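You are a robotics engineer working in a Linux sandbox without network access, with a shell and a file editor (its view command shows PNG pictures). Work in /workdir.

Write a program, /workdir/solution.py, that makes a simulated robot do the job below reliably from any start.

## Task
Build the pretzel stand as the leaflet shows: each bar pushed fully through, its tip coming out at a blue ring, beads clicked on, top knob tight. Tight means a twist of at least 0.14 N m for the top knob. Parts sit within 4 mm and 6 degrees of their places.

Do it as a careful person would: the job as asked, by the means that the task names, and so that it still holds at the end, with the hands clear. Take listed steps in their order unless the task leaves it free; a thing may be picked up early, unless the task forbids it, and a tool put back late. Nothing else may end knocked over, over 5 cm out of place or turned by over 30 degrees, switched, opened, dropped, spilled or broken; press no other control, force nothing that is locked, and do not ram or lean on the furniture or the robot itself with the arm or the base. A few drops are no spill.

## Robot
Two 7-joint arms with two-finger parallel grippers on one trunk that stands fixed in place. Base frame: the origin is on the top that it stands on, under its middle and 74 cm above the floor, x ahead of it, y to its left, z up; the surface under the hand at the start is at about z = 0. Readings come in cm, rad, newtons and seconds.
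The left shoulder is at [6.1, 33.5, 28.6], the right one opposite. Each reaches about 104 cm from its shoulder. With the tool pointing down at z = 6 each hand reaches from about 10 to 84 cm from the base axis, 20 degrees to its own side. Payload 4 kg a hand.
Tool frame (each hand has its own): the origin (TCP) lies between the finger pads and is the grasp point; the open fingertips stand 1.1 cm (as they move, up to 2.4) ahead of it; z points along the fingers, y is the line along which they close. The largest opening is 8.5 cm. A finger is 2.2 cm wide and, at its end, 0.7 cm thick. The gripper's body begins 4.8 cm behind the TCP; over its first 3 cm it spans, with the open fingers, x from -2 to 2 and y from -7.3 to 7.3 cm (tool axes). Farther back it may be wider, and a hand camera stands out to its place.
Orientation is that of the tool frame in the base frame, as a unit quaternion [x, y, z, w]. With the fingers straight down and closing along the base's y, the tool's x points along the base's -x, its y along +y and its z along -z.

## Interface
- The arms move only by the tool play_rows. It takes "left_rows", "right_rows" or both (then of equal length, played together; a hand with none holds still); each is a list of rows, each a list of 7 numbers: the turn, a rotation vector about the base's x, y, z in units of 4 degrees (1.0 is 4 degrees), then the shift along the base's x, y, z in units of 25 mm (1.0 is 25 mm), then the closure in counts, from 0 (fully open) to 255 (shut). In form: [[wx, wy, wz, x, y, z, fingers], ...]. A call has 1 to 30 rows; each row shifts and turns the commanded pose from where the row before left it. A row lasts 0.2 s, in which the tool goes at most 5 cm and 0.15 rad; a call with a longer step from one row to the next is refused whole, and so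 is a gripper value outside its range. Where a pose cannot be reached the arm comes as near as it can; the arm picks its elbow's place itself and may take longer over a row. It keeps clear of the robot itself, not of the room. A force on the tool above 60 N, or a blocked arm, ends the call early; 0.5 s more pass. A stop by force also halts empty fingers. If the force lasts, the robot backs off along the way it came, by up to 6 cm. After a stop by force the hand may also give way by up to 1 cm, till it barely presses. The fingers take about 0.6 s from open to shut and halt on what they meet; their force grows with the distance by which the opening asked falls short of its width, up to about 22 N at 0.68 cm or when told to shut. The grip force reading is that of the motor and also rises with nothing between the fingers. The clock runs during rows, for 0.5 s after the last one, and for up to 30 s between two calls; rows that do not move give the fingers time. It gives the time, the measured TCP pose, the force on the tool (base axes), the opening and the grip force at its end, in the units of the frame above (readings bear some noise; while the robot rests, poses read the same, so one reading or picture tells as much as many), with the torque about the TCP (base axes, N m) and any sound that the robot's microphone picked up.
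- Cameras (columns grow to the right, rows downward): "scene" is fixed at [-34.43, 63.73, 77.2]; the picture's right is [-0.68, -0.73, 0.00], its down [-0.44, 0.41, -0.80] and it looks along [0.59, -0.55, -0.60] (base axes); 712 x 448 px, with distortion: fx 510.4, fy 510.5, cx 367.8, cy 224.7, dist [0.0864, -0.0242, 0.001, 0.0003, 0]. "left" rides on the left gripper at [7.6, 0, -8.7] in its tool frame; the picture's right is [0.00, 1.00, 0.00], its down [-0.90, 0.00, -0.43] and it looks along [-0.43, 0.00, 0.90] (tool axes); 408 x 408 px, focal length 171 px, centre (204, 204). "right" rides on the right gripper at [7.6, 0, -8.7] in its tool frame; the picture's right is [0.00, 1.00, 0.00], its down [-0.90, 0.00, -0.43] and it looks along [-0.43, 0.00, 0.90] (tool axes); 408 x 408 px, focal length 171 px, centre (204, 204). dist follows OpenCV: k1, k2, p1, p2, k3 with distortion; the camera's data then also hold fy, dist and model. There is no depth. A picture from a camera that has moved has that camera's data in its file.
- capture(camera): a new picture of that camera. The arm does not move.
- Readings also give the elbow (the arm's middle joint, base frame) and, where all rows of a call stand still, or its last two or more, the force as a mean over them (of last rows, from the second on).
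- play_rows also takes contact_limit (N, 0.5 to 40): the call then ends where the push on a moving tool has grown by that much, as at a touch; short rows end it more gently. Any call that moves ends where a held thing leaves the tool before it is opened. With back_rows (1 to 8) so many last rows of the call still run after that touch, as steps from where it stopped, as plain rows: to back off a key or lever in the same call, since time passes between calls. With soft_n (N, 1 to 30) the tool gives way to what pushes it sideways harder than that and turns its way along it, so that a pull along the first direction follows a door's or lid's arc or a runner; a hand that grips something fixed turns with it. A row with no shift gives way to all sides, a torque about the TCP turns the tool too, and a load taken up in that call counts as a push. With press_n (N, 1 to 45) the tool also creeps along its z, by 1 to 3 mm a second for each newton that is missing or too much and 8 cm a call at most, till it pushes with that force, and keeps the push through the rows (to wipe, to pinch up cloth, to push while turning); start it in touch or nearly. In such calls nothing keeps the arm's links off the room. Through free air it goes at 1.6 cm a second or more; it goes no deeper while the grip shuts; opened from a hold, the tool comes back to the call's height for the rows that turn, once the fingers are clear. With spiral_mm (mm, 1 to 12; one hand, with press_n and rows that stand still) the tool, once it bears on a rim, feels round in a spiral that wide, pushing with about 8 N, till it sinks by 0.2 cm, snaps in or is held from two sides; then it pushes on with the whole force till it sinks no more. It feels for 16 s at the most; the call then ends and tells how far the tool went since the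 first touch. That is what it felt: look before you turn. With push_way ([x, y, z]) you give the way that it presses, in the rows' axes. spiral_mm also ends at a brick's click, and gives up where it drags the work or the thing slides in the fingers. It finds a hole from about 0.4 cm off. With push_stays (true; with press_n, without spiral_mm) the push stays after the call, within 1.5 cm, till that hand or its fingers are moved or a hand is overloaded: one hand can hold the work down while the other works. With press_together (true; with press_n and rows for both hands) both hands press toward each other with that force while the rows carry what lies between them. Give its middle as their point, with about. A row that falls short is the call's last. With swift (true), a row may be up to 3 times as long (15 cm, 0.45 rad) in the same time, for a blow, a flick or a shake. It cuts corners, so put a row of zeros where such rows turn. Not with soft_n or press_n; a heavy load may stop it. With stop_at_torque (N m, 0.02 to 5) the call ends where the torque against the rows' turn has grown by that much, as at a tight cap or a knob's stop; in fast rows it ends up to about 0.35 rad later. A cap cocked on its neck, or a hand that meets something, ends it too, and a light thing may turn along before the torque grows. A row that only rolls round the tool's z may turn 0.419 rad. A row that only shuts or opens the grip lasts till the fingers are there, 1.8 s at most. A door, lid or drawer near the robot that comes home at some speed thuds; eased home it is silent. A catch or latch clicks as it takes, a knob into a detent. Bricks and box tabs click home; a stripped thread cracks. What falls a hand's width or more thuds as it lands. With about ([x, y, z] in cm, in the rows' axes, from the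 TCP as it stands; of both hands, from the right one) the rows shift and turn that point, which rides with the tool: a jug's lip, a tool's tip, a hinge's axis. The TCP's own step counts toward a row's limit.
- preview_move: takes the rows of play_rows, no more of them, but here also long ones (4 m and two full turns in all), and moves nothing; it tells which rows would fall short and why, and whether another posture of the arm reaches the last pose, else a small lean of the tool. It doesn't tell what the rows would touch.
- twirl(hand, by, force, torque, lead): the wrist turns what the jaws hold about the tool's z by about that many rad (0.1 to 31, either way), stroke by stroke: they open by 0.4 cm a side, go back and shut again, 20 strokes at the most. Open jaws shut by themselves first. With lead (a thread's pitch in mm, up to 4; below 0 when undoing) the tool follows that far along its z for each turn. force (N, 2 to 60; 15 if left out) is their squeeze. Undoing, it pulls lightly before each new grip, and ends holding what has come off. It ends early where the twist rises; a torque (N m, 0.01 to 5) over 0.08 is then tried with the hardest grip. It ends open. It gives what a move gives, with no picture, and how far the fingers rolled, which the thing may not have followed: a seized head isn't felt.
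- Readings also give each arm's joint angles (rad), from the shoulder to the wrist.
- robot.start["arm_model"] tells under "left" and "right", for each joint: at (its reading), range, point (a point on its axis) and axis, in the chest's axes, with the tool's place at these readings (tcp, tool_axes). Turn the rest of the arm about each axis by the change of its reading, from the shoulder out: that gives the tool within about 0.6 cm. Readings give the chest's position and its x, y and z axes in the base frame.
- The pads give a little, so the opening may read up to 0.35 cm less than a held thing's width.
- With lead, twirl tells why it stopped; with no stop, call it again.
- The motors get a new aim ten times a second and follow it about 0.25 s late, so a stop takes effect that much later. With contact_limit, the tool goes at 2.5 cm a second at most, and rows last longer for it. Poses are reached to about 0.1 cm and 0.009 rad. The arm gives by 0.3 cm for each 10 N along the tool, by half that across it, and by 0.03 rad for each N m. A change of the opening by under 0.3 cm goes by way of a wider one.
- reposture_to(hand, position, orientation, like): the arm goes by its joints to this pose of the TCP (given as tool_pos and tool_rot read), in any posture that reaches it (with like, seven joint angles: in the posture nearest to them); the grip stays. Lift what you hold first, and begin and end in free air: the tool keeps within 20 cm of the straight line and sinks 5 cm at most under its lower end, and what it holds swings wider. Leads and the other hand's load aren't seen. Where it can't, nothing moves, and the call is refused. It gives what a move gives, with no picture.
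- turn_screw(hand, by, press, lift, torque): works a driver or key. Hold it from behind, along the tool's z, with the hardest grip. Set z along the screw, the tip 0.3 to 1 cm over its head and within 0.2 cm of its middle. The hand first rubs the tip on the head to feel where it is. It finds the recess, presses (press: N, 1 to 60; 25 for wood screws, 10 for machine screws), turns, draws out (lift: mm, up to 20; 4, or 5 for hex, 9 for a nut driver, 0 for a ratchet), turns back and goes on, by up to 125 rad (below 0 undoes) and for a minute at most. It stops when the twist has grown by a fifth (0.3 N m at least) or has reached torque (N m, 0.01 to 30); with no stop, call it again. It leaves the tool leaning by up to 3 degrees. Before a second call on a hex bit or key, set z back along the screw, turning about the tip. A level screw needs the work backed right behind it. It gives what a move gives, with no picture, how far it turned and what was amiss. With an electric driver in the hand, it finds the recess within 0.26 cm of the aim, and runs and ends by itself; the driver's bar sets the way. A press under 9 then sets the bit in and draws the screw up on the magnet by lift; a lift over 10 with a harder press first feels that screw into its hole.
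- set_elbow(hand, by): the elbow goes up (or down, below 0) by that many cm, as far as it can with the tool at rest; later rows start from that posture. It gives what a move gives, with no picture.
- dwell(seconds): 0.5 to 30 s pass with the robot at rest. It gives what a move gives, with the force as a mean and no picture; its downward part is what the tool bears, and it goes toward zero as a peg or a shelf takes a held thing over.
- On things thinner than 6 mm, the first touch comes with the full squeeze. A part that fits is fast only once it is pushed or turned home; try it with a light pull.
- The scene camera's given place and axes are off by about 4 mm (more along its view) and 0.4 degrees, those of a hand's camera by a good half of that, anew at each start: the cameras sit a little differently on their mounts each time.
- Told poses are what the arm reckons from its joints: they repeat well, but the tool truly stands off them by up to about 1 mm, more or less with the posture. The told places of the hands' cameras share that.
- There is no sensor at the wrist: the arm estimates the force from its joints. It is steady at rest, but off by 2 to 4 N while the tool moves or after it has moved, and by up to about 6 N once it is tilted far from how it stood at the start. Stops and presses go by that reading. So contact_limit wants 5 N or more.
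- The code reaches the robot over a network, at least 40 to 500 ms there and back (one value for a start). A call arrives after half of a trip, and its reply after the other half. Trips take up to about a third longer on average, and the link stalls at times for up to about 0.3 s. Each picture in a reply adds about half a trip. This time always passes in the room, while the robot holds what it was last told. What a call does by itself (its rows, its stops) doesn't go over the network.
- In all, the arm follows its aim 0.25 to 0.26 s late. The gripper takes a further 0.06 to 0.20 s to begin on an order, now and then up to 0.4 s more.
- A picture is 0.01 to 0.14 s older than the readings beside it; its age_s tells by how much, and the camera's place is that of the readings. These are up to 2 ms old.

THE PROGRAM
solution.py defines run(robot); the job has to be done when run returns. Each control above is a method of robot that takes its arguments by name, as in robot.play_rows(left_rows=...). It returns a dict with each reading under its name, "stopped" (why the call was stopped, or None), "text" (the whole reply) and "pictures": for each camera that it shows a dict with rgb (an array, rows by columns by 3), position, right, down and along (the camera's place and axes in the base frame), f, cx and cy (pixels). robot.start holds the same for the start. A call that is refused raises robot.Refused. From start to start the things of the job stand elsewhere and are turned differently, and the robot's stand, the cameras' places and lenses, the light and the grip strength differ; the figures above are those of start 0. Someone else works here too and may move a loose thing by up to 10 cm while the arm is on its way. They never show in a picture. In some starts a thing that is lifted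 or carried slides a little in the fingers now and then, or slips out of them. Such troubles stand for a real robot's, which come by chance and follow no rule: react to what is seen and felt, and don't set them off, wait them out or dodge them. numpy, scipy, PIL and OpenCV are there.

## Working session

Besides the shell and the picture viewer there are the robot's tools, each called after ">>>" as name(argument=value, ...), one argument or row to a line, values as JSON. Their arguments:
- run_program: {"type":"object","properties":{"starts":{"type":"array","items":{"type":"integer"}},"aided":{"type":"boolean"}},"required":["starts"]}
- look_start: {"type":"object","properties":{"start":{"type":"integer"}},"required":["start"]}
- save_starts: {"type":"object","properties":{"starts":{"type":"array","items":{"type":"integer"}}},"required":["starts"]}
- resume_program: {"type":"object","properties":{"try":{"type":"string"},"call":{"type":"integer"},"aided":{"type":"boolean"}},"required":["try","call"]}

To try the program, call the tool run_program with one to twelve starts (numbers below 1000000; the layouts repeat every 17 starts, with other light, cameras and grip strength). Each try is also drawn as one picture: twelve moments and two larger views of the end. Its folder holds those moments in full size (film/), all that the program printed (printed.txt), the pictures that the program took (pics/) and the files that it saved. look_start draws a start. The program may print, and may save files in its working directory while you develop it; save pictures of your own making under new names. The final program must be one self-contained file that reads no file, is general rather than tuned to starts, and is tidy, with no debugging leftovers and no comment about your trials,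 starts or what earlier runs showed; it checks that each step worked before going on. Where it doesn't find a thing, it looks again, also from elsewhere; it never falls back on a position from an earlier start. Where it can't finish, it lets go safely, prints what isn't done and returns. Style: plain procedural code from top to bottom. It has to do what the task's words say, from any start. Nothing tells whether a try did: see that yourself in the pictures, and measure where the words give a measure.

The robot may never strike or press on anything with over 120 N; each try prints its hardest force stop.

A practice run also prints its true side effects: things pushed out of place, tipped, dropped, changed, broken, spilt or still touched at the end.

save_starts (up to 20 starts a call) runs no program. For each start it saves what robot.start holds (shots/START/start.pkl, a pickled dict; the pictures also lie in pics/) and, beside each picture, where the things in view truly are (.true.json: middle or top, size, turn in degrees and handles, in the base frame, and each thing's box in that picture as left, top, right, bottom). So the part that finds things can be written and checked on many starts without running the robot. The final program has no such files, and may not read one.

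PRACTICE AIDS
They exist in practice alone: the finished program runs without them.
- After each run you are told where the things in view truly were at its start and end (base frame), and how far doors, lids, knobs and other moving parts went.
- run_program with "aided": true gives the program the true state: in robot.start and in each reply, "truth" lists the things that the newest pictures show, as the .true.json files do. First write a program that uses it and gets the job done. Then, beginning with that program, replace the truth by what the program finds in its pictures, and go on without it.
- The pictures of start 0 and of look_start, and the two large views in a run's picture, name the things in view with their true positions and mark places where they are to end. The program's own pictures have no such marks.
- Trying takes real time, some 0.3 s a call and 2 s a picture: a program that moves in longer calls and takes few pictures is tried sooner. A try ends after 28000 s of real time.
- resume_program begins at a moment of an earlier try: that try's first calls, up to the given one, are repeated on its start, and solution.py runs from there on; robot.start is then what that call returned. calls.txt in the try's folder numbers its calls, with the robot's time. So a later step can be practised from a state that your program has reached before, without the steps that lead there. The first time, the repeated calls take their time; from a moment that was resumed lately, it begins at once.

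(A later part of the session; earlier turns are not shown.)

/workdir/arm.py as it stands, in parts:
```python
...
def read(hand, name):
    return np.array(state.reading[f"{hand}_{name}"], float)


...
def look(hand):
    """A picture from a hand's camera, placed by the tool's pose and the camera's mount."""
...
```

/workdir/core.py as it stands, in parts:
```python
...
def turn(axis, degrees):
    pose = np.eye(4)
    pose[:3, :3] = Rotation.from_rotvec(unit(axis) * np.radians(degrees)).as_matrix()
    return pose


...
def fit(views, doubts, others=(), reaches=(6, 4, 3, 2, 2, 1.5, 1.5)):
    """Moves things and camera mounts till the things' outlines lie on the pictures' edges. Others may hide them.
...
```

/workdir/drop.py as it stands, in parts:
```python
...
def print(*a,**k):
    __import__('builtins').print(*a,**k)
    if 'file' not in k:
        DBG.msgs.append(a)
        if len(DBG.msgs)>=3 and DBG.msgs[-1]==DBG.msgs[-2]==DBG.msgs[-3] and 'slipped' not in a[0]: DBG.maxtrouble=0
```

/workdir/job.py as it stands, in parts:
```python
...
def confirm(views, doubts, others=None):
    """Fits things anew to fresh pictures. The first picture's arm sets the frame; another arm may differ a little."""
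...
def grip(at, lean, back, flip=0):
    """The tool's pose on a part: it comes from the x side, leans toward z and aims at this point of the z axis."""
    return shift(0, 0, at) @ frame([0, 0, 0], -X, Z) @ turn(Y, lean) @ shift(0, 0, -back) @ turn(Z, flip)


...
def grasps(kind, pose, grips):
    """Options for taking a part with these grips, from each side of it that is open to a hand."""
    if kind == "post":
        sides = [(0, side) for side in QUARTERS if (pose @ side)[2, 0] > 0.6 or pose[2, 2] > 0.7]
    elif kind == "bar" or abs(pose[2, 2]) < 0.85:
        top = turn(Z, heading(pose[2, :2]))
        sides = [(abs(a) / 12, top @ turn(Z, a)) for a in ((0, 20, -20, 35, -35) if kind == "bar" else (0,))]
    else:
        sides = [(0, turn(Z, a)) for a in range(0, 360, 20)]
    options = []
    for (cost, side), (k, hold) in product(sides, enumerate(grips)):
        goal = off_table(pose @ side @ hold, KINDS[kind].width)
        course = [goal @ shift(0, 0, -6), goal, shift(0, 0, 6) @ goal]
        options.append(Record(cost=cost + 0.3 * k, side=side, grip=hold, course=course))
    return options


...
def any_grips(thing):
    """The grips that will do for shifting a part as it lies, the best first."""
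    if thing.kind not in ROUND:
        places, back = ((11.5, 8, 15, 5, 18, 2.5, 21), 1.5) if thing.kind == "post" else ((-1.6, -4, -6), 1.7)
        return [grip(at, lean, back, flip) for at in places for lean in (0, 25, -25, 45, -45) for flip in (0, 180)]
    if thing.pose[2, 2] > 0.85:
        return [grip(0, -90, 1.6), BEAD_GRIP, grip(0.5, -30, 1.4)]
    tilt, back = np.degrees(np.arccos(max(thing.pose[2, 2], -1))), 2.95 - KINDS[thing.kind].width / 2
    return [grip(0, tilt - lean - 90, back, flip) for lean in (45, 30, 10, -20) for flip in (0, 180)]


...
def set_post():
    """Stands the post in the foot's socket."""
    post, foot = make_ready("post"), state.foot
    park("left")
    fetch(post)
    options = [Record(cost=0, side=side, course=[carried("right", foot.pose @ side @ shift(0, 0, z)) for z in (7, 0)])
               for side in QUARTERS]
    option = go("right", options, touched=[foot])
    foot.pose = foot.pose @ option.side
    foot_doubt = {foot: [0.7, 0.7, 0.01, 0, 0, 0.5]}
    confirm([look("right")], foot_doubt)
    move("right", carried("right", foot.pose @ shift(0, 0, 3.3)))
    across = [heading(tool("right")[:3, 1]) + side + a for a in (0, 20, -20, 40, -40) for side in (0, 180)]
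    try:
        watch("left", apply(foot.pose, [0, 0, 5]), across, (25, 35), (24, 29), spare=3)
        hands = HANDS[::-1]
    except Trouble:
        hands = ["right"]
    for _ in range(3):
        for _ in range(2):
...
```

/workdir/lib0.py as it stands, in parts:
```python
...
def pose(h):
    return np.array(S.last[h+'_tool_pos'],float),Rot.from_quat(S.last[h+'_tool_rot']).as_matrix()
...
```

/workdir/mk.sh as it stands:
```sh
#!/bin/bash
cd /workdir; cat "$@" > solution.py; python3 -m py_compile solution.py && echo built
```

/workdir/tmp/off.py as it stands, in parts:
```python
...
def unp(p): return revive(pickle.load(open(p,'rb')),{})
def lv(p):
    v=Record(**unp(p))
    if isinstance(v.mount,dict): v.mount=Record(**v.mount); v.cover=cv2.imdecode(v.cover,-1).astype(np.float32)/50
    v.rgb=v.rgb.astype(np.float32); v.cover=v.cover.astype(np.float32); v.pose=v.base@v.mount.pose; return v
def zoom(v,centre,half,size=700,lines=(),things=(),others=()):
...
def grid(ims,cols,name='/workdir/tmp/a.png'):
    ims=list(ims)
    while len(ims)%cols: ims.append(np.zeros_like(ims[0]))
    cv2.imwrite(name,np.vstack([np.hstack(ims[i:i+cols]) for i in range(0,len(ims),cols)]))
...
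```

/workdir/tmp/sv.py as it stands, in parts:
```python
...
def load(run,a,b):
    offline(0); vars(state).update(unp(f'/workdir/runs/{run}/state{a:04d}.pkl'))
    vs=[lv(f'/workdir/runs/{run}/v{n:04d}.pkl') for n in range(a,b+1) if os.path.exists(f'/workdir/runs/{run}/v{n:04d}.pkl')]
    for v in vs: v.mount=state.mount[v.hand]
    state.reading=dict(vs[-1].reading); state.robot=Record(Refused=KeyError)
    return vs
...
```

```bash
cd /workdir && export OMP_NUM_THREADS=1 OPENBLAS_NUM_THREADS=1 && python3 - <<'E'
import re
s=open('job.py').read()
s=s.replace('''        sides = [(abs(a) / 12, top @ turn(Z, a)) for a in ((0, 20, -20, 35, -35) if kind == "bar" else (0,))]''','''        sides = [(abs(a) / 12, top @ turn(Z, a)) for a in ((0, 20, -20) if kind == "bar" else (0,))]''')
s=s.replace('''    """The grips that will do for shifting a part as it lies, the best first."""
''','''    """The grips that will do for shifting a part as it lies, the best first. None leans the camera onto the part."""
''')
s=s.replace('''        return [grip(at, lean, back, flip) for at in places for lean in (0, 25, -25, 45, -45) for flip in (0, 180)]''','''        ways = [*product((0, 25, -25), (0, 180)), (45, 0), (-45, 180)]
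        return [grip(at, lean, back, flip) for at in places for lean, flip in ways]''')
s=s.replace('''    foot_doubt = {foot: [0.7, 0.7, 0.01, 0, 0, 0.5]}
    confirm([look("right")], foot_doubt)
''','''    socket_view = look("right")
    for _ in range(2):
        confirm([socket_view], {foot: [0.7, 0.7, 0.01, 0, 0, 20]})
    foot_doubt = {foot: [0.7, 0.7, 0.01, 0, 0, 0.5]}
''')
open('job.py','w').write(s)
E
cat core.py arm.py see.py job.py | diff old/final_a.py - ; nproc
python3 - <<'E'
exec(open('/workdir/tmp/off.py').read())
r='/workdir/runs/039_start111'
c=unp(r+'/c0715.pkl'); vs=[lv(f'{r}/v{k:04d}.pkl') for k in c['views']]
D=dict(c['doubts']); print([(t.kind,t.pose[:3,3],d) for t,d in D.items()])
print([x for x in vs[0].truth if 'knob' in x['name'] or 'post' in x['name']])
th=list(D)
ims=[zoom(v,th[1].pose[:3,3],6,500,things=th) for v in vs]
fit(vs,D); print([(t.kind,t.pose[:3,3],t.match) for t in th])
ims+=[zoom(v,th[1].pose[:3,3],6,500,things=th) for v in vs]
grid(ims,2)
E
sed -n 136,160p runs/039_start111/log.txt | cut -c1-250
```

```text
1099c1099
<         sides = [(abs(a) / 12, top @ turn(Z, a)) for a in ((0, 20, -20, 35, -35) if kind == "bar" else (0,))]
---
>         sides = [(abs(a) / 12, top @ turn(Z, a)) for a in ((0, 20, -20) if kind == "bar" else (0,))]
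1207c1207
<     """The grips that will do for shifting a part as it lies, the best first."""
---
>     """The grips that will do for shifting a part as it lies, the best first. None leans the camera onto the part."""
1210c1210,1211
<         return [grip(at, lean, back, flip) for at in places for lean in (0, 25, -25, 45, -45) for flip in (0, 180)]
---
>         ways = [*product((0, 25, -25), (0, 180)), (45, 0), (-45, 180)]
>         return [grip(at, lean, back, flip) for at in places for lean, flip in ways]
1269a1271,1273
>     socket_view = look("right")
>     for _ in range(2):
>         confirm([socket_view], {foot: [0.7, 0.7, 0.01, 0, 0, 20]})
1271d1274
<     confirm([look("right")], foot_doubt)
1
[('post', array([35.62,  0.35,  3.07]), [0.3, 0.3, 0.1, 0.7, 0.7, 2]), ('knob', array([35.5 ,  0.39, 31.28]), [np.float64(0.24999999295292274), np.float64(0.08000067744251332), np.float64(0.24999979026446723), np.float64(0.0), np.float64(0.0), np.float64(0.0)])]
[{'name': 'square post', 'centre': [35.5, 0.4, 14.9], 'size': [3.0, 3.0, 28.1], 'yaw': 179.0, 'tilt': 0, 'foot_top_z': [0.8, 28.9]}, {'name': 'top knob', 'centre': [35.5, 0.4, 31.3], 'size': [3.5, 3.5, 3.6], 'yaw': -155.0, 'tilt': 0, 'foot_top_z': [29.5, 33.1]}]
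[('post', array([35.63,  0.39,  3.02]), np.float64(0.8547641073080481)), ('knob', array([35.62,  0.4 , 31.02]), np.float64(0.4444444444444444))]
664 - shift_aside knob t 1408.9 cpu 120 real 2482
671   confirm pick [671]  | knob m1.00 [ 29.26 -27.29   1.8 ] d[ 0.05  0.07 -0.  ] r[-0.  0.  0.] E[0.06 0.01 0.  ]
676   confirm pick [676]  | knob m1.00 [ 29.29 -27.29   7.94] d[ 0.01 -0.01  0.12] r[ 0. -0. -0.] E[0.09 0.01 0.14]
676 - put_down right t 1435.2 cpu 121 real 2514
678   confirm put_down [678]  | knob m1.00 [ 33.07 -17.     6.86] d[0.01 0.   0.07] r[ 0. -0.  0.] E[0.07 0.   0.16]
679   ! glide<put_down<shift_aside r F [-1.7, 0.0, 3.0] {'stopped': "stopped in row 11 (right hand): the force on the tool changed by as much as was asked; the commanded pose now lies on
687   confirm pick [687]  | knob m1.00 [ 32.87 -17.02   1.8 ] d[ 0.03 -0.07 -0.  ] r[-0. -0. -0.] E[ 0.07 -0.02 -0.  ]
692   confirm pick [692]  | knob m0.96 [ 32.91 -17.02   7.8 ] d[-0.04 -0.06  0.  ] r[-0.  0. -0.] E[ 0.01 -0.02  0.  ]
698   confirm hold_top_bar [698]  | post m0.97 [35.7   0.47  3.1 ] d[ 0.02  0.14 -0.03] r[ 0.1 -0.2 -0.1] E[0.14 0.05 0.05]
709   confirm screw_on_knob [708, 709]  | post m0.98 [35.62  0.35  3.07] d[-0.08 -0.12 -0.04] r[-0.2  0.1 -0.1] E[ 0.07 -0.02  0.02] | knob m0.75 [35.43  0.44 34.67] d[-0.1  -0.04 -0.02] r[ 0. -0.  0.] E[ 0.03 -0.06 -0.03]
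715   confirm screw_on_knob [714, 715]  | post m-1.00 [35.62  0.35  3.07] d[0. 0. 0.] r[-0. -0.  0.] E[ 0.07 -0.02  0.02] | knob m-1.00 [35.5   0.39 31.28] d[0. 0. 0.] r[-0.  0.  0.] E[-0.   -0.01 -0.02]
715 TROUBLE the knob is not where it was expected ['screw_on_knob:1676', 'confirm:1831', 'confirm:1034']
715 == let_go t 1510.8 cpu 124 real 2649
717 - put_down right t 1516.9 cpu 125 real 2658
721   confirm put_down [721]  | knob m0.96 [ 35.98 -16.96   6.82] d[0.07 0.04 0.06] r[-0.  0. -0.] E[0.08 0.04 0.02]
724 == survey t 1532.7 cpu 126 real 2683
749   found True foot[35.5,0.4,3.0]m0.65 post[35.6,0.4,3.1]m0.95S knob[36.0,-17.0,1.8]m0.98 clutter 38
749 == screw_on_knob t 1573.9 cpu 144 real 2755
749 - turn_stand 3 t 1573.9 cpu 144 real 2755
754   confirm pick [754]  | knob m1.00 [ 36.03 -16.86   1.8 ] d[ 0.    0.12 -0.  ] r[ 0. -0. -0.] E[0.03 0.14 0.  ]
759   confirm pick [759]  | knob m0.96 [ 36.07 -16.86   7.85] d[ 0.01 -0.    0.03] r[-0.  0. -0.] E[-0.03  0.04  0.05]
765   confirm hold_top_bar [765]  | post m0.97 [35.68  0.44  3.08] d[0.08 0.03 0.02] r[ 0. -0.  0.] E[0.12 0.01 0.03]
776   confirm screw_on_knob [775, 776]  | post m0.98 [35.61  0.33  3.06] d[-0.06 -0.11 -0.02] r[-0.2  0.1  0. ] E[ 0.07 -0.05  0.01] | knob m0.92 [35.6   0.35 34.74] d[-0.05  0.    0.04] r[-0.  0. -0.] E[0.   0.05 0.04]
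779   confirm screw_on_knob [778, 779]  | post m0.98 [35.59  0.38  3.05] d[-0.03  0.05 -0.  ] r[-0.1  0.  -0. ] E[0.05 0.01 0.  ] | knob m0.94 [35.47  0.4  31.3 ] d[ 0.06  0.   -0.06] r[-0. -0. -0.] E[-0.13  0.    0.  ]
783   ! glide<screw_on_knob<build r F [-0.9, -2.4, 0.4] {'stopped': "stopped in row 9 (right hand): the force on the tool changed by as much as was asked; the commanded pose now lies on 
```

View /workdir/tmp/a.png

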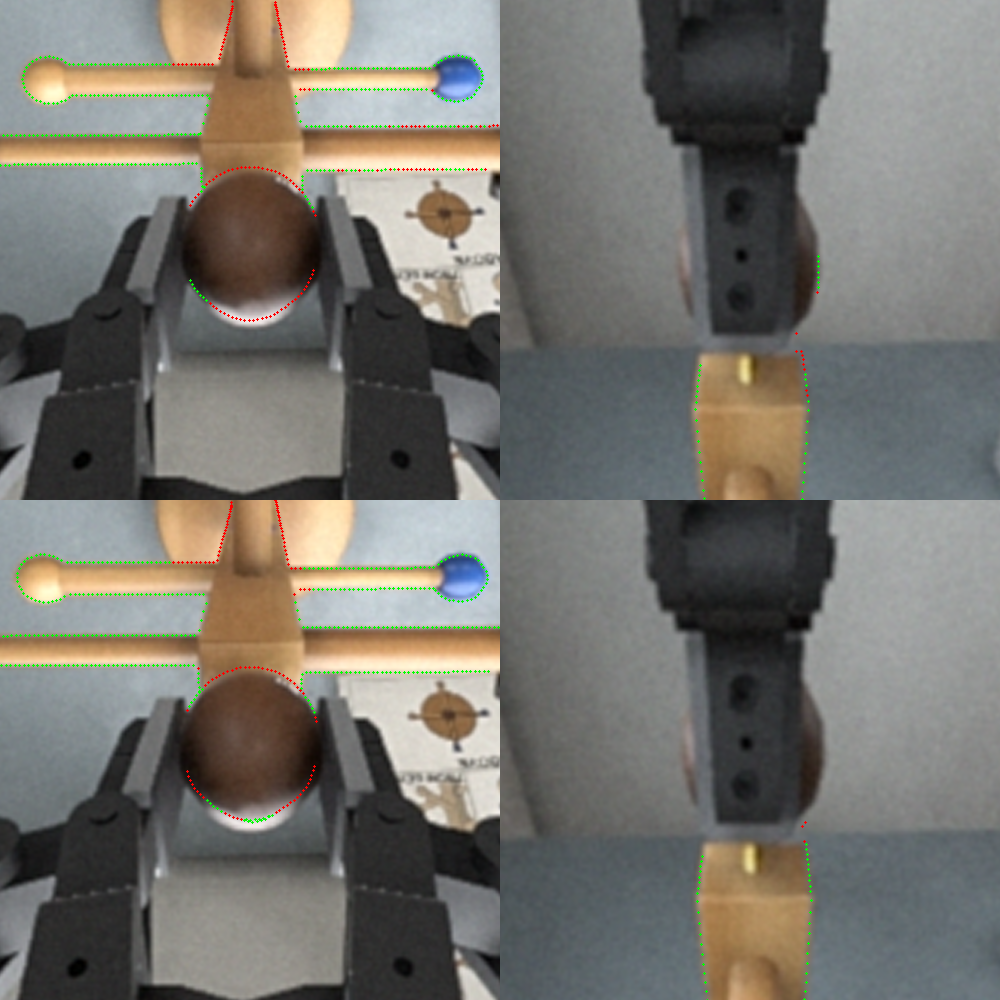

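```bash
cd /workdir && export OMP_NUM_THREADS=1 OPENBLAS_NUM_THREADS=1 && ls tmp/found*.pkl | wc -l && (python3 tmp/dry.py 9 10 11 0 1 2 3 4 5 6 7 8 12 13 14 15 16 > tmp/dry_b.txt 2>&1; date >> tmp/dry_b.txt); cat tmp/dry_b.txt
```

```text
17
  - shift_aside ['bar'] 421 8
  - shift_aside ['bar'] 598 12
  - shift_aside ['knob'] 760 15
9 OK site (array([35.1,  1.9]), 90) calls 532 t 919 cpu 19
  - shift_aside ['post'] 4 19
10 OK site (array([30.9, 20.8]), 90) calls 513 t 942 cpu 32
  - shift_aside ['post'] 5 51
  - shift_aside ['knob'] 763 67
11 OK site (array([37.2,  4. ]), 90) calls 510 t 905 cpu 20
0 OK site (array([37.2,  1.9]), 90) calls 472 t 830 cpu 12
   !! row short left [ 0.51  0.78 -0.39  0.41  0.3   1.97  2.47] ['<module>', 'glide', '<genexpr>']
  - shift_aside ['knob'] 749 92
1 OK site (array([35.1,  1.9]), 90) calls 514 t 912 cpu 12
2 OK site (array([37.2,  4. ]), 90) calls 501 t 922 cpu 12
3 OK site (array([35.1,  1.9]), 90) calls 501 t 893 cpu 9
   !! row short left [ 0.62  0.83 -0.07  0.34  0.05  1.98  2.5 ] ['<module>', 'glide', '<genexpr>']
  - shift_aside ['bar'] 437 121
4 OK site (array([33. ,  1.9]), 90) calls 504 t 904 cpu 10
5 OK site (array([35.1,  1.9]), 90) calls 490 t 876 cpu 9
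  - shift_aside ['knob'] 751 143
6 OK site (array([37.2,  6.1]), 90) calls 501 t 904 cpu 11
7 OK site (array([35.1, -2.3]), 90) calls 484 t 873 cpu 9
  - shift_aside ['bar'] 430 159
  - shift_aside ['bar'] 608 162
8 OK site (array([33. ,  1.9]), 90) calls 514 t 904 cpu 12
12 OK site (array([37.2,  4. ]), 90) calls 493 t 904 cpu 10
   !! row short left [ 0.57  0.84 -0.26  0.28  0.21  2.03  2.49] ['<module>', 'glide', '<genexpr>']
  - shift_aside ['bar'] 248 179
  - shift_aside ['bar'] 421 181
  - shift_aside ['bar'] 606 183
13 OK site (array([33. ,  1.9]), 90) calls 525 t 910 cpu 11
14 OK site (array([37.2,  4. ]), 90) calls 492 t 909 cpu 10
15 OK site (array([37.2,  1.9]), 90) calls 483 t 875 cpu 10
16 OK site (array([35.1,  1.9]), 90) calls 494 t 889 cpu 9
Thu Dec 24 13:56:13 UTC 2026
```

```bash
cd /workdir && ./mk.sh core.py arm.py see.py job.py && cp solution.py old/final_b.py && awk 'length>120' solution.py | wc -l && python3 -m pyflakes solution.py 2>&1 | head
```

```text
built
0
python3.13: No module named pyflakes
```

>>> run_program(
  starts=[128,129,130,132,127],
)

```text
start 128: the program ran to its end; ended at 1638 s after 689 calls; force stops 0; side effects: none; picture: runs/040_start128/film.png
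truly, at the start (base frame, cm): round foot middle [17.5, -6.2, 1.5], turned -47.0 degrees; square post middle [43.9, -15.3, 1.5], turned -90.0 degrees; hanging bar middle [23.9, 22.0, 2.0], turned -153.0 degrees; hanging bar middle [28.4, 24.3, 2.0], turned 27.0 degrees; hanging bar middle [33.0, 26.7, 2.0], turned 27.0 degrees; hanging bar middle [37.6, 29.1, 2.0], turned 27.0 degrees; end bead middle [18.8, -21.8, 1.1], turned 95.0 degrees; end bead middle [36.4, -28.1, 1.1], turned -68.0 degrees; end bead middle [35.1, -36.0, 1.1], turned -93.0 degrees; end bead middle [34.5, -48.6, 1.1], turned 88.0 degrees; top knob middle [29.2, -27.3, 1.8], turned 166.0 degrees; leaflet middle [59.4, 28.6, 13.3], turned -89.0 degrees; bar rest middle [30.5, 25.9, 1.0], turned -63.0 degrees
truly, at the end (base frame, cm): round foot middle [35.0, 1.1, 1.5], turned -5.0 degrees; square post middle [35.0, 1.1, 14.9], turned 176.0 degrees; hanging bar middle [34.3, 1.2, 21.5], turned -93.0 degrees; hanging bar middle [35.0, 1.7, 25.5], turned -5.0 degrees; hanging bar middle [34.9, 0.6, 17.5], turned 176.0 degrees; hanging bar middle [35.6, 1.1, 13.5], turned -94.0 degrees; end bead middle [44.9, 0.5, 21.5], turned -95.0 degrees; end bead middle [34.3, -8.9, 25.5], turned -4.0 degrees; end bead middle [25.0, 1.9, 13.5], turned -94.0 degrees; end bead middle [35.7, 11.1, 17.5], turned -4.0 degrees; top knob middle [35.0, 1.1, 29.8], turned -62.0 degrees; bar rest middle [30.6, 25.9, 1.0], turned -63.0 degrees; leaflet middle [59.4, 28.6, 13.3], turned -89.0 degrees
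Trouble: the bead is not where it was expected.
The pretzel stand is built.

start 129: the program ran to its end; ended at 1497 s after 693 calls; force stops 0; side effects: none; picture: runs/040_start129/film.png
truly, at the start (base frame, cm): round foot middle [27.6, 28.4, 1.5], turned 60.0 degrees; square post middle [27.3, 6.3, 1.5], turned -133.0 degrees; hanging bar middle [37.0, 53.4, 2.0], turned 158.0 degrees; hanging bar middle [41.7, 51.5, 2.0], turned -22.0 degrees; hanging bar middle [46.6, 49.6, 2.0], turned -22.0 degrees; hanging bar middle [51.4, 47.7, 2.0], turned -22.0 degrees; end bead middle [19.6, 12.0, 1.1], turned 60.0 degrees; end bead middle [15.1, 9.3, 1.1], turned 66.0 degrees; end bead middle [3.8, 11.6, 1.1], turned -51.0 degrees; end bead middle [-14.3, 9.2, 1.1], turned 131.0 degrees; top knob middle [10.4, 17.6, 1.8], turned 120.0 degrees; bar rest middle [44.4, 50.9, 1.0], turned -112.0 degrees; leaflet middle [69.3, 33.1, 13.3], turned -131.0 degrees
truly, at the end (base frame, cm): round foot middle [31.2, 20.1, 1.5], turned 175.0 degrees; square post middle [31.2, 20.1, 14.9], turned 176.0 degrees; hanging bar middle [30.6, 20.2, 21.5], turned -93.0 degrees; hanging bar middle [31.2, 19.5, 17.5], turned 176.0 degrees; hanging bar middle [31.2, 20.7, 25.5], turned -4.0 degrees; hanging bar middle [31.8, 20.1, 13.5], turned -94.0 degrees; end bead middle [21.2, 20.7, 13.5], turned 86.0 degrees; end bead middle [31.8, 30.1, 17.5], turned -4.0 degrees; end bead middle [41.2, 19.5, 21.5], turned 87.0 degrees; end bead middle [30.6, 10.1, 25.5], turned 177.0 degrees; top knob middle [31.2, 20.1, 29.8], turned 157.0 degrees; bar rest middle [44.3, 50.9, 1.0], turned -111.0 degrees
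Trouble: the post slipped in the right hand.
The pretzel stand is built.

start 130: the program ran to its end; ended at 1561 s after 633 calls; force stops 0; side effects: none; picture: runs/040_start130/film.png
truly, at the start (base frame, cm): round foot middle [16.4, -0.6, 1.5], turned 146.0 degrees; square post middle [39.6, -10.9, 1.5], turned -120.0 degrees; hanging bar middle [18.2, 31.2, 2.0], turned 150.0 degrees; hanging bar middle [22.6, 28.7, 2.0], turned -30.0 degrees; hanging bar middle [27.1, 26.1, 2.0], turned -30.0 degrees; hanging bar middle [31.6, 23.5, 2.0], turned -30.0 degrees; end bead middle [24.7, -29.0, 1.1], turned 35.0 degrees; end bead middle [6.7, -20.8, 1.1], turned 123.0 degrees; end bead middle [22.8, -41.7, 1.1], turned 61.0 degrees; end bead middle [29.3, -41.6, 1.1], turned -96.0 degrees; top knob middle [17.7, -28.4, 1.8], turned -103.0 degrees; leaflet middle [55.4, 37.7, 13.3], turned -93.0 degrees; bar rest middle [25.1, 27.8, 1.0], turned -120.0 degrees
truly, at the end (base frame, cm): round foot middle [36.3, 2.3, 1.5], turned 84.0 degrees; square post middle [36.3, 2.3, 14.9], turned 175.0 degrees; hanging bar middle [36.4, 2.9, 25.5], turned 177.0 degrees; hanging bar middle [35.8, 2.4, 21.5], turned 85.0 degrees; hanging bar middle [36.3, 1.7, 17.5], turned 175.0 degrees; hanging bar middle [36.9, 2.3, 13.5], turned -96.0 degrees; end bead middle [37.3, 12.3, 17.5], turned -5.0 degrees; end bead middle [46.3, 1.4, 21.5], turned -95.0 degrees; end bead middle [26.4, 3.3, 13.5], turned -95.0 degrees; top knob middle [36.3, 2.3, 29.8], turned 29.0 degrees; leaflet middle [55.4, 37.7, 13.3], turned -93.0 degrees; bar rest middle [25.0, 27.8, 1.0], turned -120.0 degrees
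The pretzel stand is built.

start 132: the program ran to its end; ended at 1654 s after 699 calls; force stops 0; side effects: none; picture: runs/040_start132/film.png
truly, at the start (base frame, cm): round foot middle [17.7, -11.9, 1.5], turned 124.0 degrees; square post middle [40.2, -27.5, 1.5], turned -85.0 degrees; hanging bar middle [16.9, 16.8, 2.0], turned -147.0 degrees; hanging bar middle [21.1, 19.5, 2.0], turned 32.0 degrees; hanging bar middle [25.5, 22.3, 2.0], turned 32.0 degrees; hanging bar middle [29.9, 25.1, 2.0], turned 32.0 degrees; end bead middle [32.3, -32.2, 1.1], turned 170.0 degrees; end bead middle [27.8, -26.1, 1.1], turned 168.0 degrees; end bead middle [20.0, -26.0, 1.1], turned 116.0 degrees; end bead middle [29.6, -43.9, 1.1], turned -65.0 degrees; top knob middle [33.1, -19.8, 1.8], turned 58.0 degrees; leaflet middle [57.3, 32.2, 13.3], turned -91.0 degrees
truly, at the end (base frame, cm): round foot middle [32.8, 1.0, 1.5], turned 87.0 degrees; square post middle [32.8, 1.0, 14.9], turned 178.0 degrees; hanging bar middle [32.1, 1.0, 21.5], turned -91.0 degrees; hanging bar middle [32.8, 1.6, 25.5], turned -6.0 degrees; hanging bar middle [32.8, 0.4, 17.5], turned 178.0 degrees; hanging bar middle [33.5, 1.0, 13.5], turned -91.0 degrees; end bead middle [22.9, 1.2, 13.5], turned 89.0 degrees; end bead middle [33.0, 11.1, 17.5], turned 179.0 degrees; end bead middle [42.7, 0.8, 21.5], turned -91.0 degrees; end bead middle [32.4, -9.0, 25.6], turned -2.0 degrees; top knob middle [32.8, 1.0, 29.8], turned 97.0 degrees; leaflet middle [57.3, 32.2, 13.3], turned -91.0 degrees; bar rest middle [23.2, 21.4, 1.0], turned -57.0 degrees
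Trouble: the right hand did not get hold of its part.
The pretzel stand is built.

start 127: the program ran to its end; ended at 1481 s after 685 calls; force stops 0; side effects: none; picture: runs/040_start127/film.png
truly, at the start (base frame, cm): round foot middle [24.4, -12.2, 1.5], turned 25.0 degrees; square post middle [42.8, -21.9, 1.5], turned -68.0 degrees; hanging bar middle [19.2, 18.1, 2.0], turned -157.0 degrees; hanging bar middle [23.8, 20.1, 2.0], turned 23.0 degrees; hanging bar middle [28.6, 22.2, 2.0], turned 23.0 degrees; hanging bar middle [33.4, 24.3, 2.0], turned 23.0 degrees; end bead middle [21.8, -32.5, 1.1], turned 150.0 degrees; end bead middle [22.1, -42.6, 1.1], turned 108.0 degrees; end bead middle [27.7, -36.7, 1.1], turned -13.0 degrees; end bead middle [32.3, -58.5, 1.1], turned 122.0 degrees; top knob middle [34.1, -43.3, 1.8], turned -165.0 degrees; bar rest middle [26.1, 21.6, 1.0], turned -67.0 degrees; leaflet middle [57.5, 28.1, 13.3], turned -91.0 degrees
truly, at the end (base frame, cm): round foot middle [32.7, 1.1, 1.5], turned 87.0 degrees; square post middle [32.7, 1.1, 14.9], turned 177.0 degrees; hanging bar middle [32.0, 1.1, 21.5], turned -93.0 degrees; hanging bar middle [32.7, 1.7, 25.5], turned 179.0 degrees; hanging bar middle [32.6, 0.5, 17.5], turned 177.0 degrees; hanging bar middle [33.2, 1.0, 13.5], turned -93.0 degrees; end bead middle [32.3, -8.9, 25.5], turned 178.0 degrees; end bead middle [42.6, 0.6, 21.5], turned -93.0 degrees; end bead middle [33.1, 11.1, 17.5], turned 177.0 degrees; end bead middle [22.6, 1.5, 13.5], turned 87.0 degrees; top knob middle [32.7, 1.1, 29.8], turned 174.0 degrees; leaflet middle [57.5, 28.1, 13.3], turned -91.0 degrees; bar rest middle [26.0, 21.6, 1.0], turned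 -67.0 degrees
Trouble: the post slipped in the right hand.
The pretzel stand is built.
```

```bash
cd /workdir && cat tmp/when.py tmp/last.py; python3 tmp/when.py 040_start132 2>&1 | head -20; python3 tmp/when.py 040_start128 2>&1 | head; head -5 runs/040_start132/calls.txt; python3 tmp/last.py 040_start130 040_start128 040_start132
```

```text
# where the surveys (10 pictures with wrist rolls) begin in a tidy run
import sys,glob,os,json
for r in sys.argv[1:]:
    fs=sorted(glob.glob(f'/workdir/runs/{r}/pics/*.json'),key=lambda f:int(os.path.basename(f).split('_')[0]))
    fs=[f for f in fs if 'true' not in f and 'scene' not in f]
    P=[(os.path.basename(f)[:-5],json.load(open(f))['position']) for f in fs]
    print(r,[(P[i-2][0],P[i-1][0],P[i-1][1],P[i][0]) for i in range(6,len(P)) if abs(P[i][1][2]-48.7)<0.3 and abs(P[i-1][1][2]-48.7)>0.3])
import cv2,glob,sys,numpy as np,json,os
ims=[]
for r in sys.argv[1:]:
    fs=sorted(glob.glob(f'/workdir/runs/{r}/pics/*_right.png'),key=lambda f:int(os.path.basename(f).split('_')[0]))
    for f in (fs[-2],fs[-1]):
        im=cv2.resize(cv2.imread(f)[:290],None,fx=1.3,fy=1.3,interpolation=cv2.INTER_CUBIC); cv2.putText(im,r[4:],(5,20),0,0.6,(0,0,255),2); ims.append(im)
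ims=[np.vstack(ims[i:i+2]) for i in range(0,len(ims),2)]
while len(ims)%3: ims.append(0*ims[0])
cv2.imwrite('/workdir/tmp/a.png',np.vstack([np.hstack(ims[i:i+3]) for i in range(0,len(ims),3)]))
040_start132 [('307_left', '332_right', [32.71, -38.77, 18.36], '341_left')]
040_start128 [('184_left', '215_right', [39.39, -22.78, 18.39], '222_left')]
1 2.3 s play_rows
2 4.4 s play_rows
3 4.7 s capture
4 5.3 s capture
5 8.9 s reposture_to
```

View /workdir/runs/040_start130/film.png

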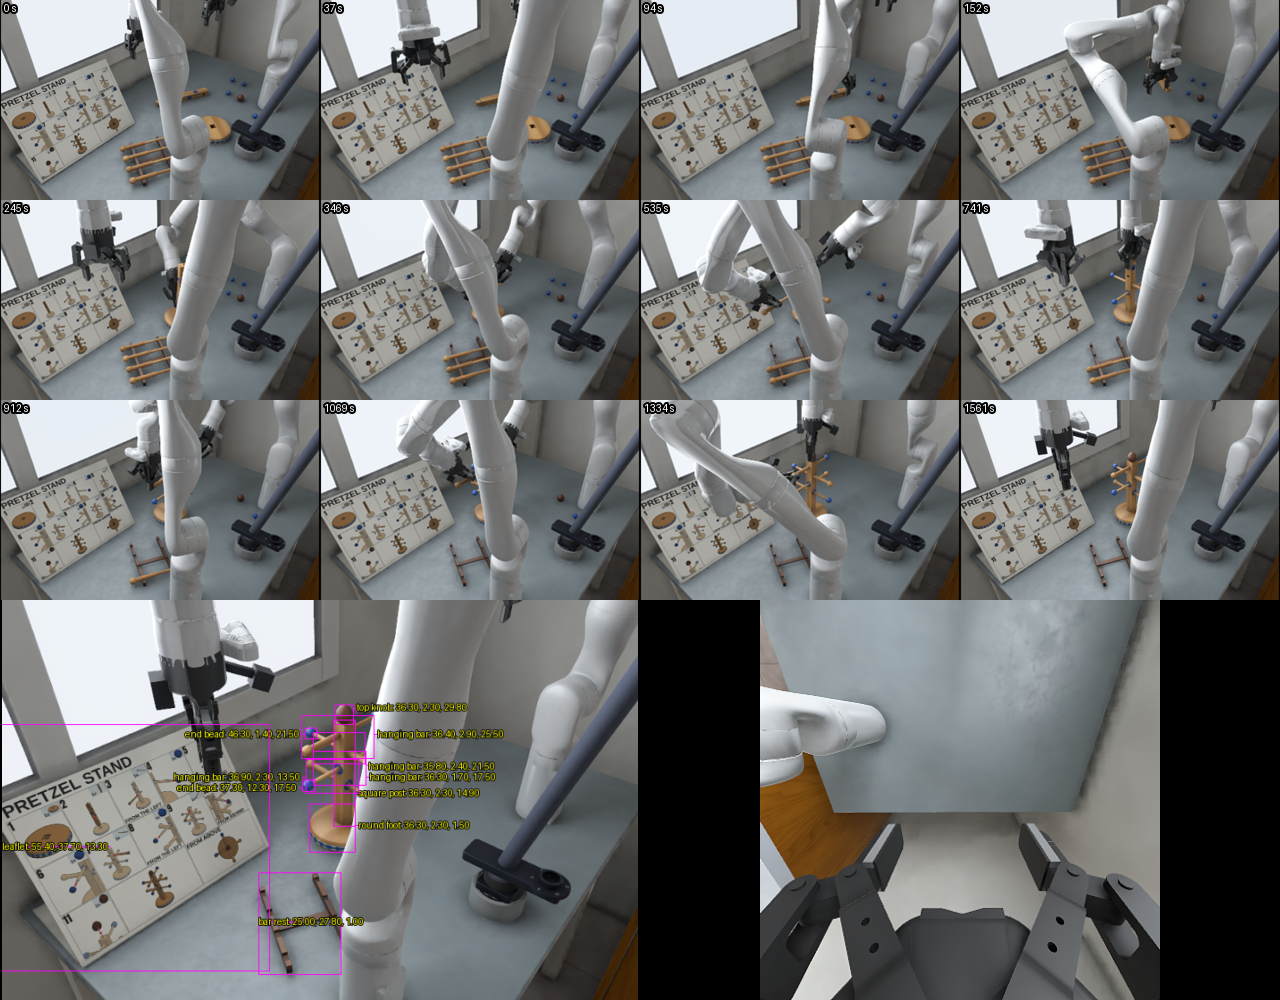

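```bash
cd /workdir && cp tmp/a.png tmp/last1.png && sed -n 318,342p runs/040_start132/calls.txt; echo; sed -n 208,222p runs/040_start128/calls.txt; ls runs/040_start132/pics | grep png | sed -n '55,85p' | tr '\n' ' '; python3 - <<'E'
import cv2,numpy as np,glob
fs=['runs/040_start132/pics/332_right.png','runs/040_start132/pics/341_left.png','runs/040_start128/pics/215_right.png']
for r in ('132','128'):
    g=sorted(glob.glob(f'runs/040_start{r}/pics/*_right.png'),key=lambda f:int(f.split('/')[-1].split('_')[0]))
    n={'132':332,'128':215}[r]
    nxt=[f for f in g if int(f.split('/')[-1].split('_')[0])>n][:5]
    print(nxt)
ims=[cv2.resize(cv2.imread(f),None,fx=1.4,fy=1.4,interpolation=cv2.INTER_CUBIC) for f in fs]
cv2.imwrite('tmp/b.png',np.hstack(ims))
E
```

```text
318 680.4 s reposture_to
319 683.9 s reposture_to
320 687.4 s reposture_to
321 687.8 s capture
322 689.6 s play_rows
323 691.5 s reposture_to
324 693.9 s reposture_to
325 696.4 s reposture_to
326 698.3 s reposture_to
327 701.5 s play_rows
328 704.9 s play_rows
329 708.6 s reposture_to
330 712.2 s reposture_to
331 715.9 s reposture_to
332 719.6 s reposture_to
333 723.3 s reposture_to
334 724.7 s play_rows
335 725.7 s play_rows
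336 726.8 s play_rows
337 729.7 s play_rows
338 731.2 s play_rows
339 734.4 s play_rows
340 736.0 s play_rows
341 738.2 s reposture_to
342 741.2 s reposture_to

208 431.9 s play_rows
209 435.4 s reposture_to
210 438.7 s reposture_to
211 442.1 s reposture_to
212 445.2 s reposture_to
213 445.4 s capture
214 447.1 s play_rows
215 449.2 s reposture_to
216 451.6 s reposture_to
217 454.0 s reposture_to
218 455.6 s reposture_to
219 458.8 s play_rows
220 459.8 s play_rows
221 460.9 s play_rows
222 462.0 s play_rows
276_left.png 284_left.png 289_right.png 291_left.png 292_right.png 297_left.png 298_right.png 307_left.png 332_right.png 341_left.png 343_left.png 345_left.png 347_left.png 349_left.png 352_right.png 354_right.png 357_right.png 359_right.png 361_right.png 368_right.png 393_right.png 398_right.png 402_right.png 404_right.png 420_right.png 422_right.png 439_left.png 445_left.png 449_left.png 457_left.png 462_left.png ['runs/040_start132/pics/352_right.png', 'runs/040_start132/pics/354_right.png', 'runs/040_start132/pics/357_right.png', 'runs/040_start132/pics/359_right.png', 'runs/040_start132/pics/361_right.png']
['runs/040_start128/pics/234_right.png', 'runs/040_start128/pics/237_right.png', 'runs/040_start128/pics/239_right.png', 'runs/040_start128/pics/241_right.png', 'runs/040_start128/pics/243_right.png']
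```

View /workdir/tmp/last1.png

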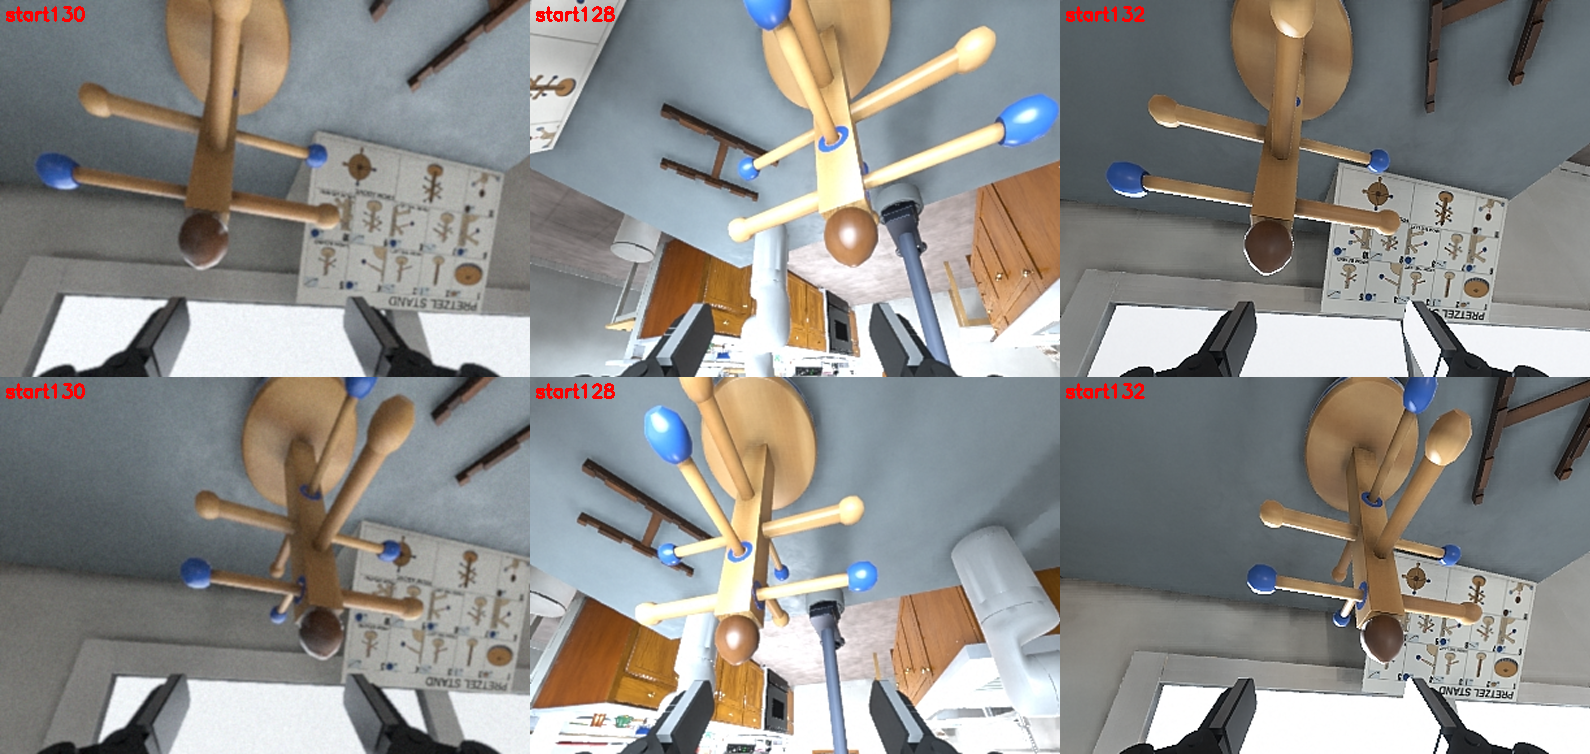

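View /workdir/tmp/b.png

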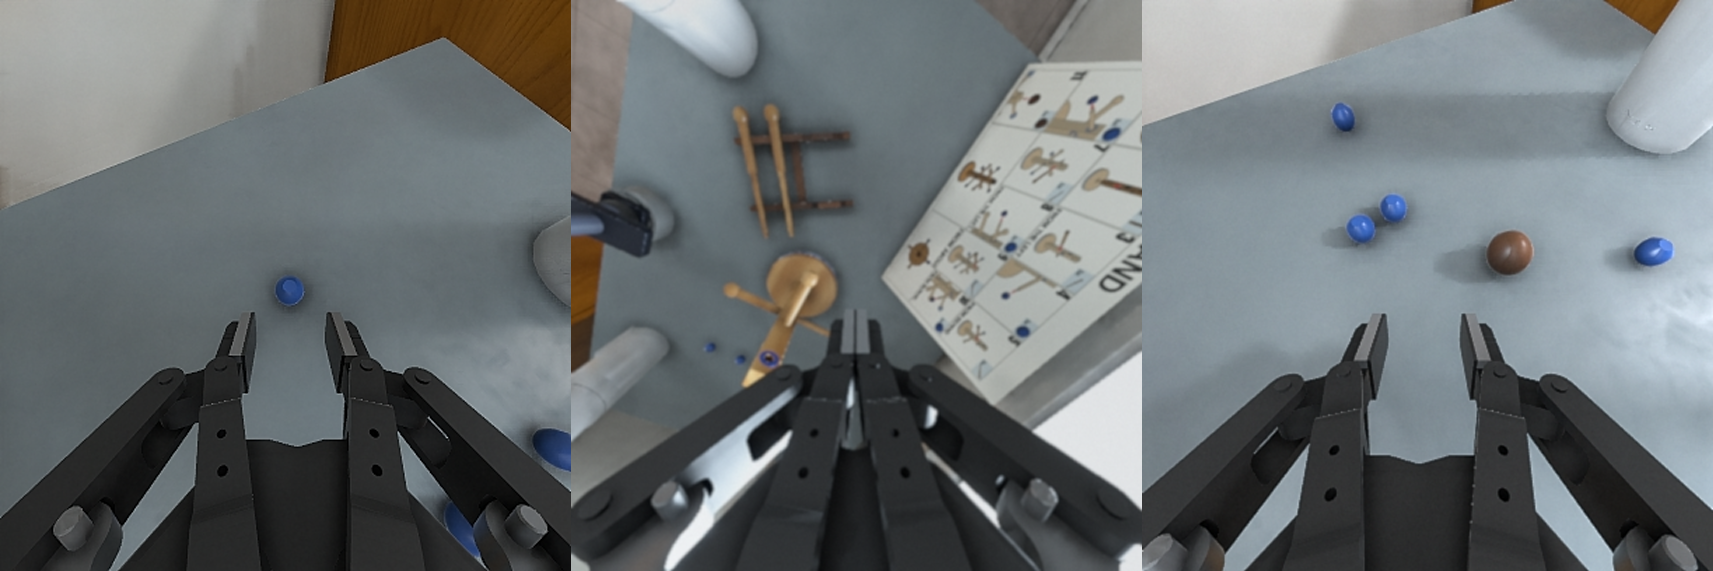

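```bash
cd /workdir && python3 - <<'E'
import cv2,numpy as np,json
r='runs/040_start132/pics/'
ims=[]
for n in ('332_right','352_right','354_right','357_right','359_right','361_right','368_right','393_right'):
    im=cv2.imread(r+n+'.png'); j=json.load(open(r+n+'.json'))
    p=np.array([29.6,-43.9,1.1])-j['position']; R=np.array([j['right'],j['down'],j['along']]); q=R@p
    if q[2]>1: cv2.circle(im,(int(j['cx']+j['f']*q[0]/q[2]),int(j['cy']+j['f']*q[1]/q[2])),10,(0,0,255),1)
    b,g,rr=[im[...,k].astype(int) for k in range(3)]
    m=((b-rr>60)&(b-g>30)).astype(np.uint8); k,l,s,c=cv2.connectedComponentsWithStats(m)
    out=[]
    for i in range(1,k):
        if s[i,4]>8:
            d=R.T@np.array([(c[i,0]-j['cx'])/j['f'],(c[i,1]-j['cy'])/j['f'],1]); t=(1.1-j['position'][2])/d[2]
            if t>0: out.append(np.round((j['position']+t*d)[:2],1).tolist())
    print(n,out); ims.append(im)
cv2.imwrite('tmp/b.png',np.vstack([np.hstack(ims[:4]),np.hstack(ims[4:])]))
E
```

```text
332_right [[29.5, -43.7], [20.5, -26.2], [28.5, -25.9]]
352_right [[37.9, -43.3], [20.3, -25.6], [28.1, -25.7]]
354_right [[37.5, -43.4], [27.9, -25.8], [20.0, -25.6], [43.6, 10.8], [62.1, 29.6]]
357_right [[43.0, 7.3], [37.5, -43.6], [27.7, -26.0], [20.0, -26.0], [-72.5, 25.3], [-85.8, 26.5], [-106.5, 32.9]]
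359_right [[46.1, 5.6], [20.2, -26.1], [28.1, -26.1]]
361_right [[20.4, -25.8], [28.3, -26.0], [48.6, 8.0], [38.0, -43.6], [67.9, 25.9]]
368_right [[37.5, 3.3], [27.2, -26.1], [19.4, -25.9], [22.9, 4.4], [-402.7, 521.0]]
393_right [[27.3, -4.1], [20.4, -25.9], [28.1, -26.0]]
```

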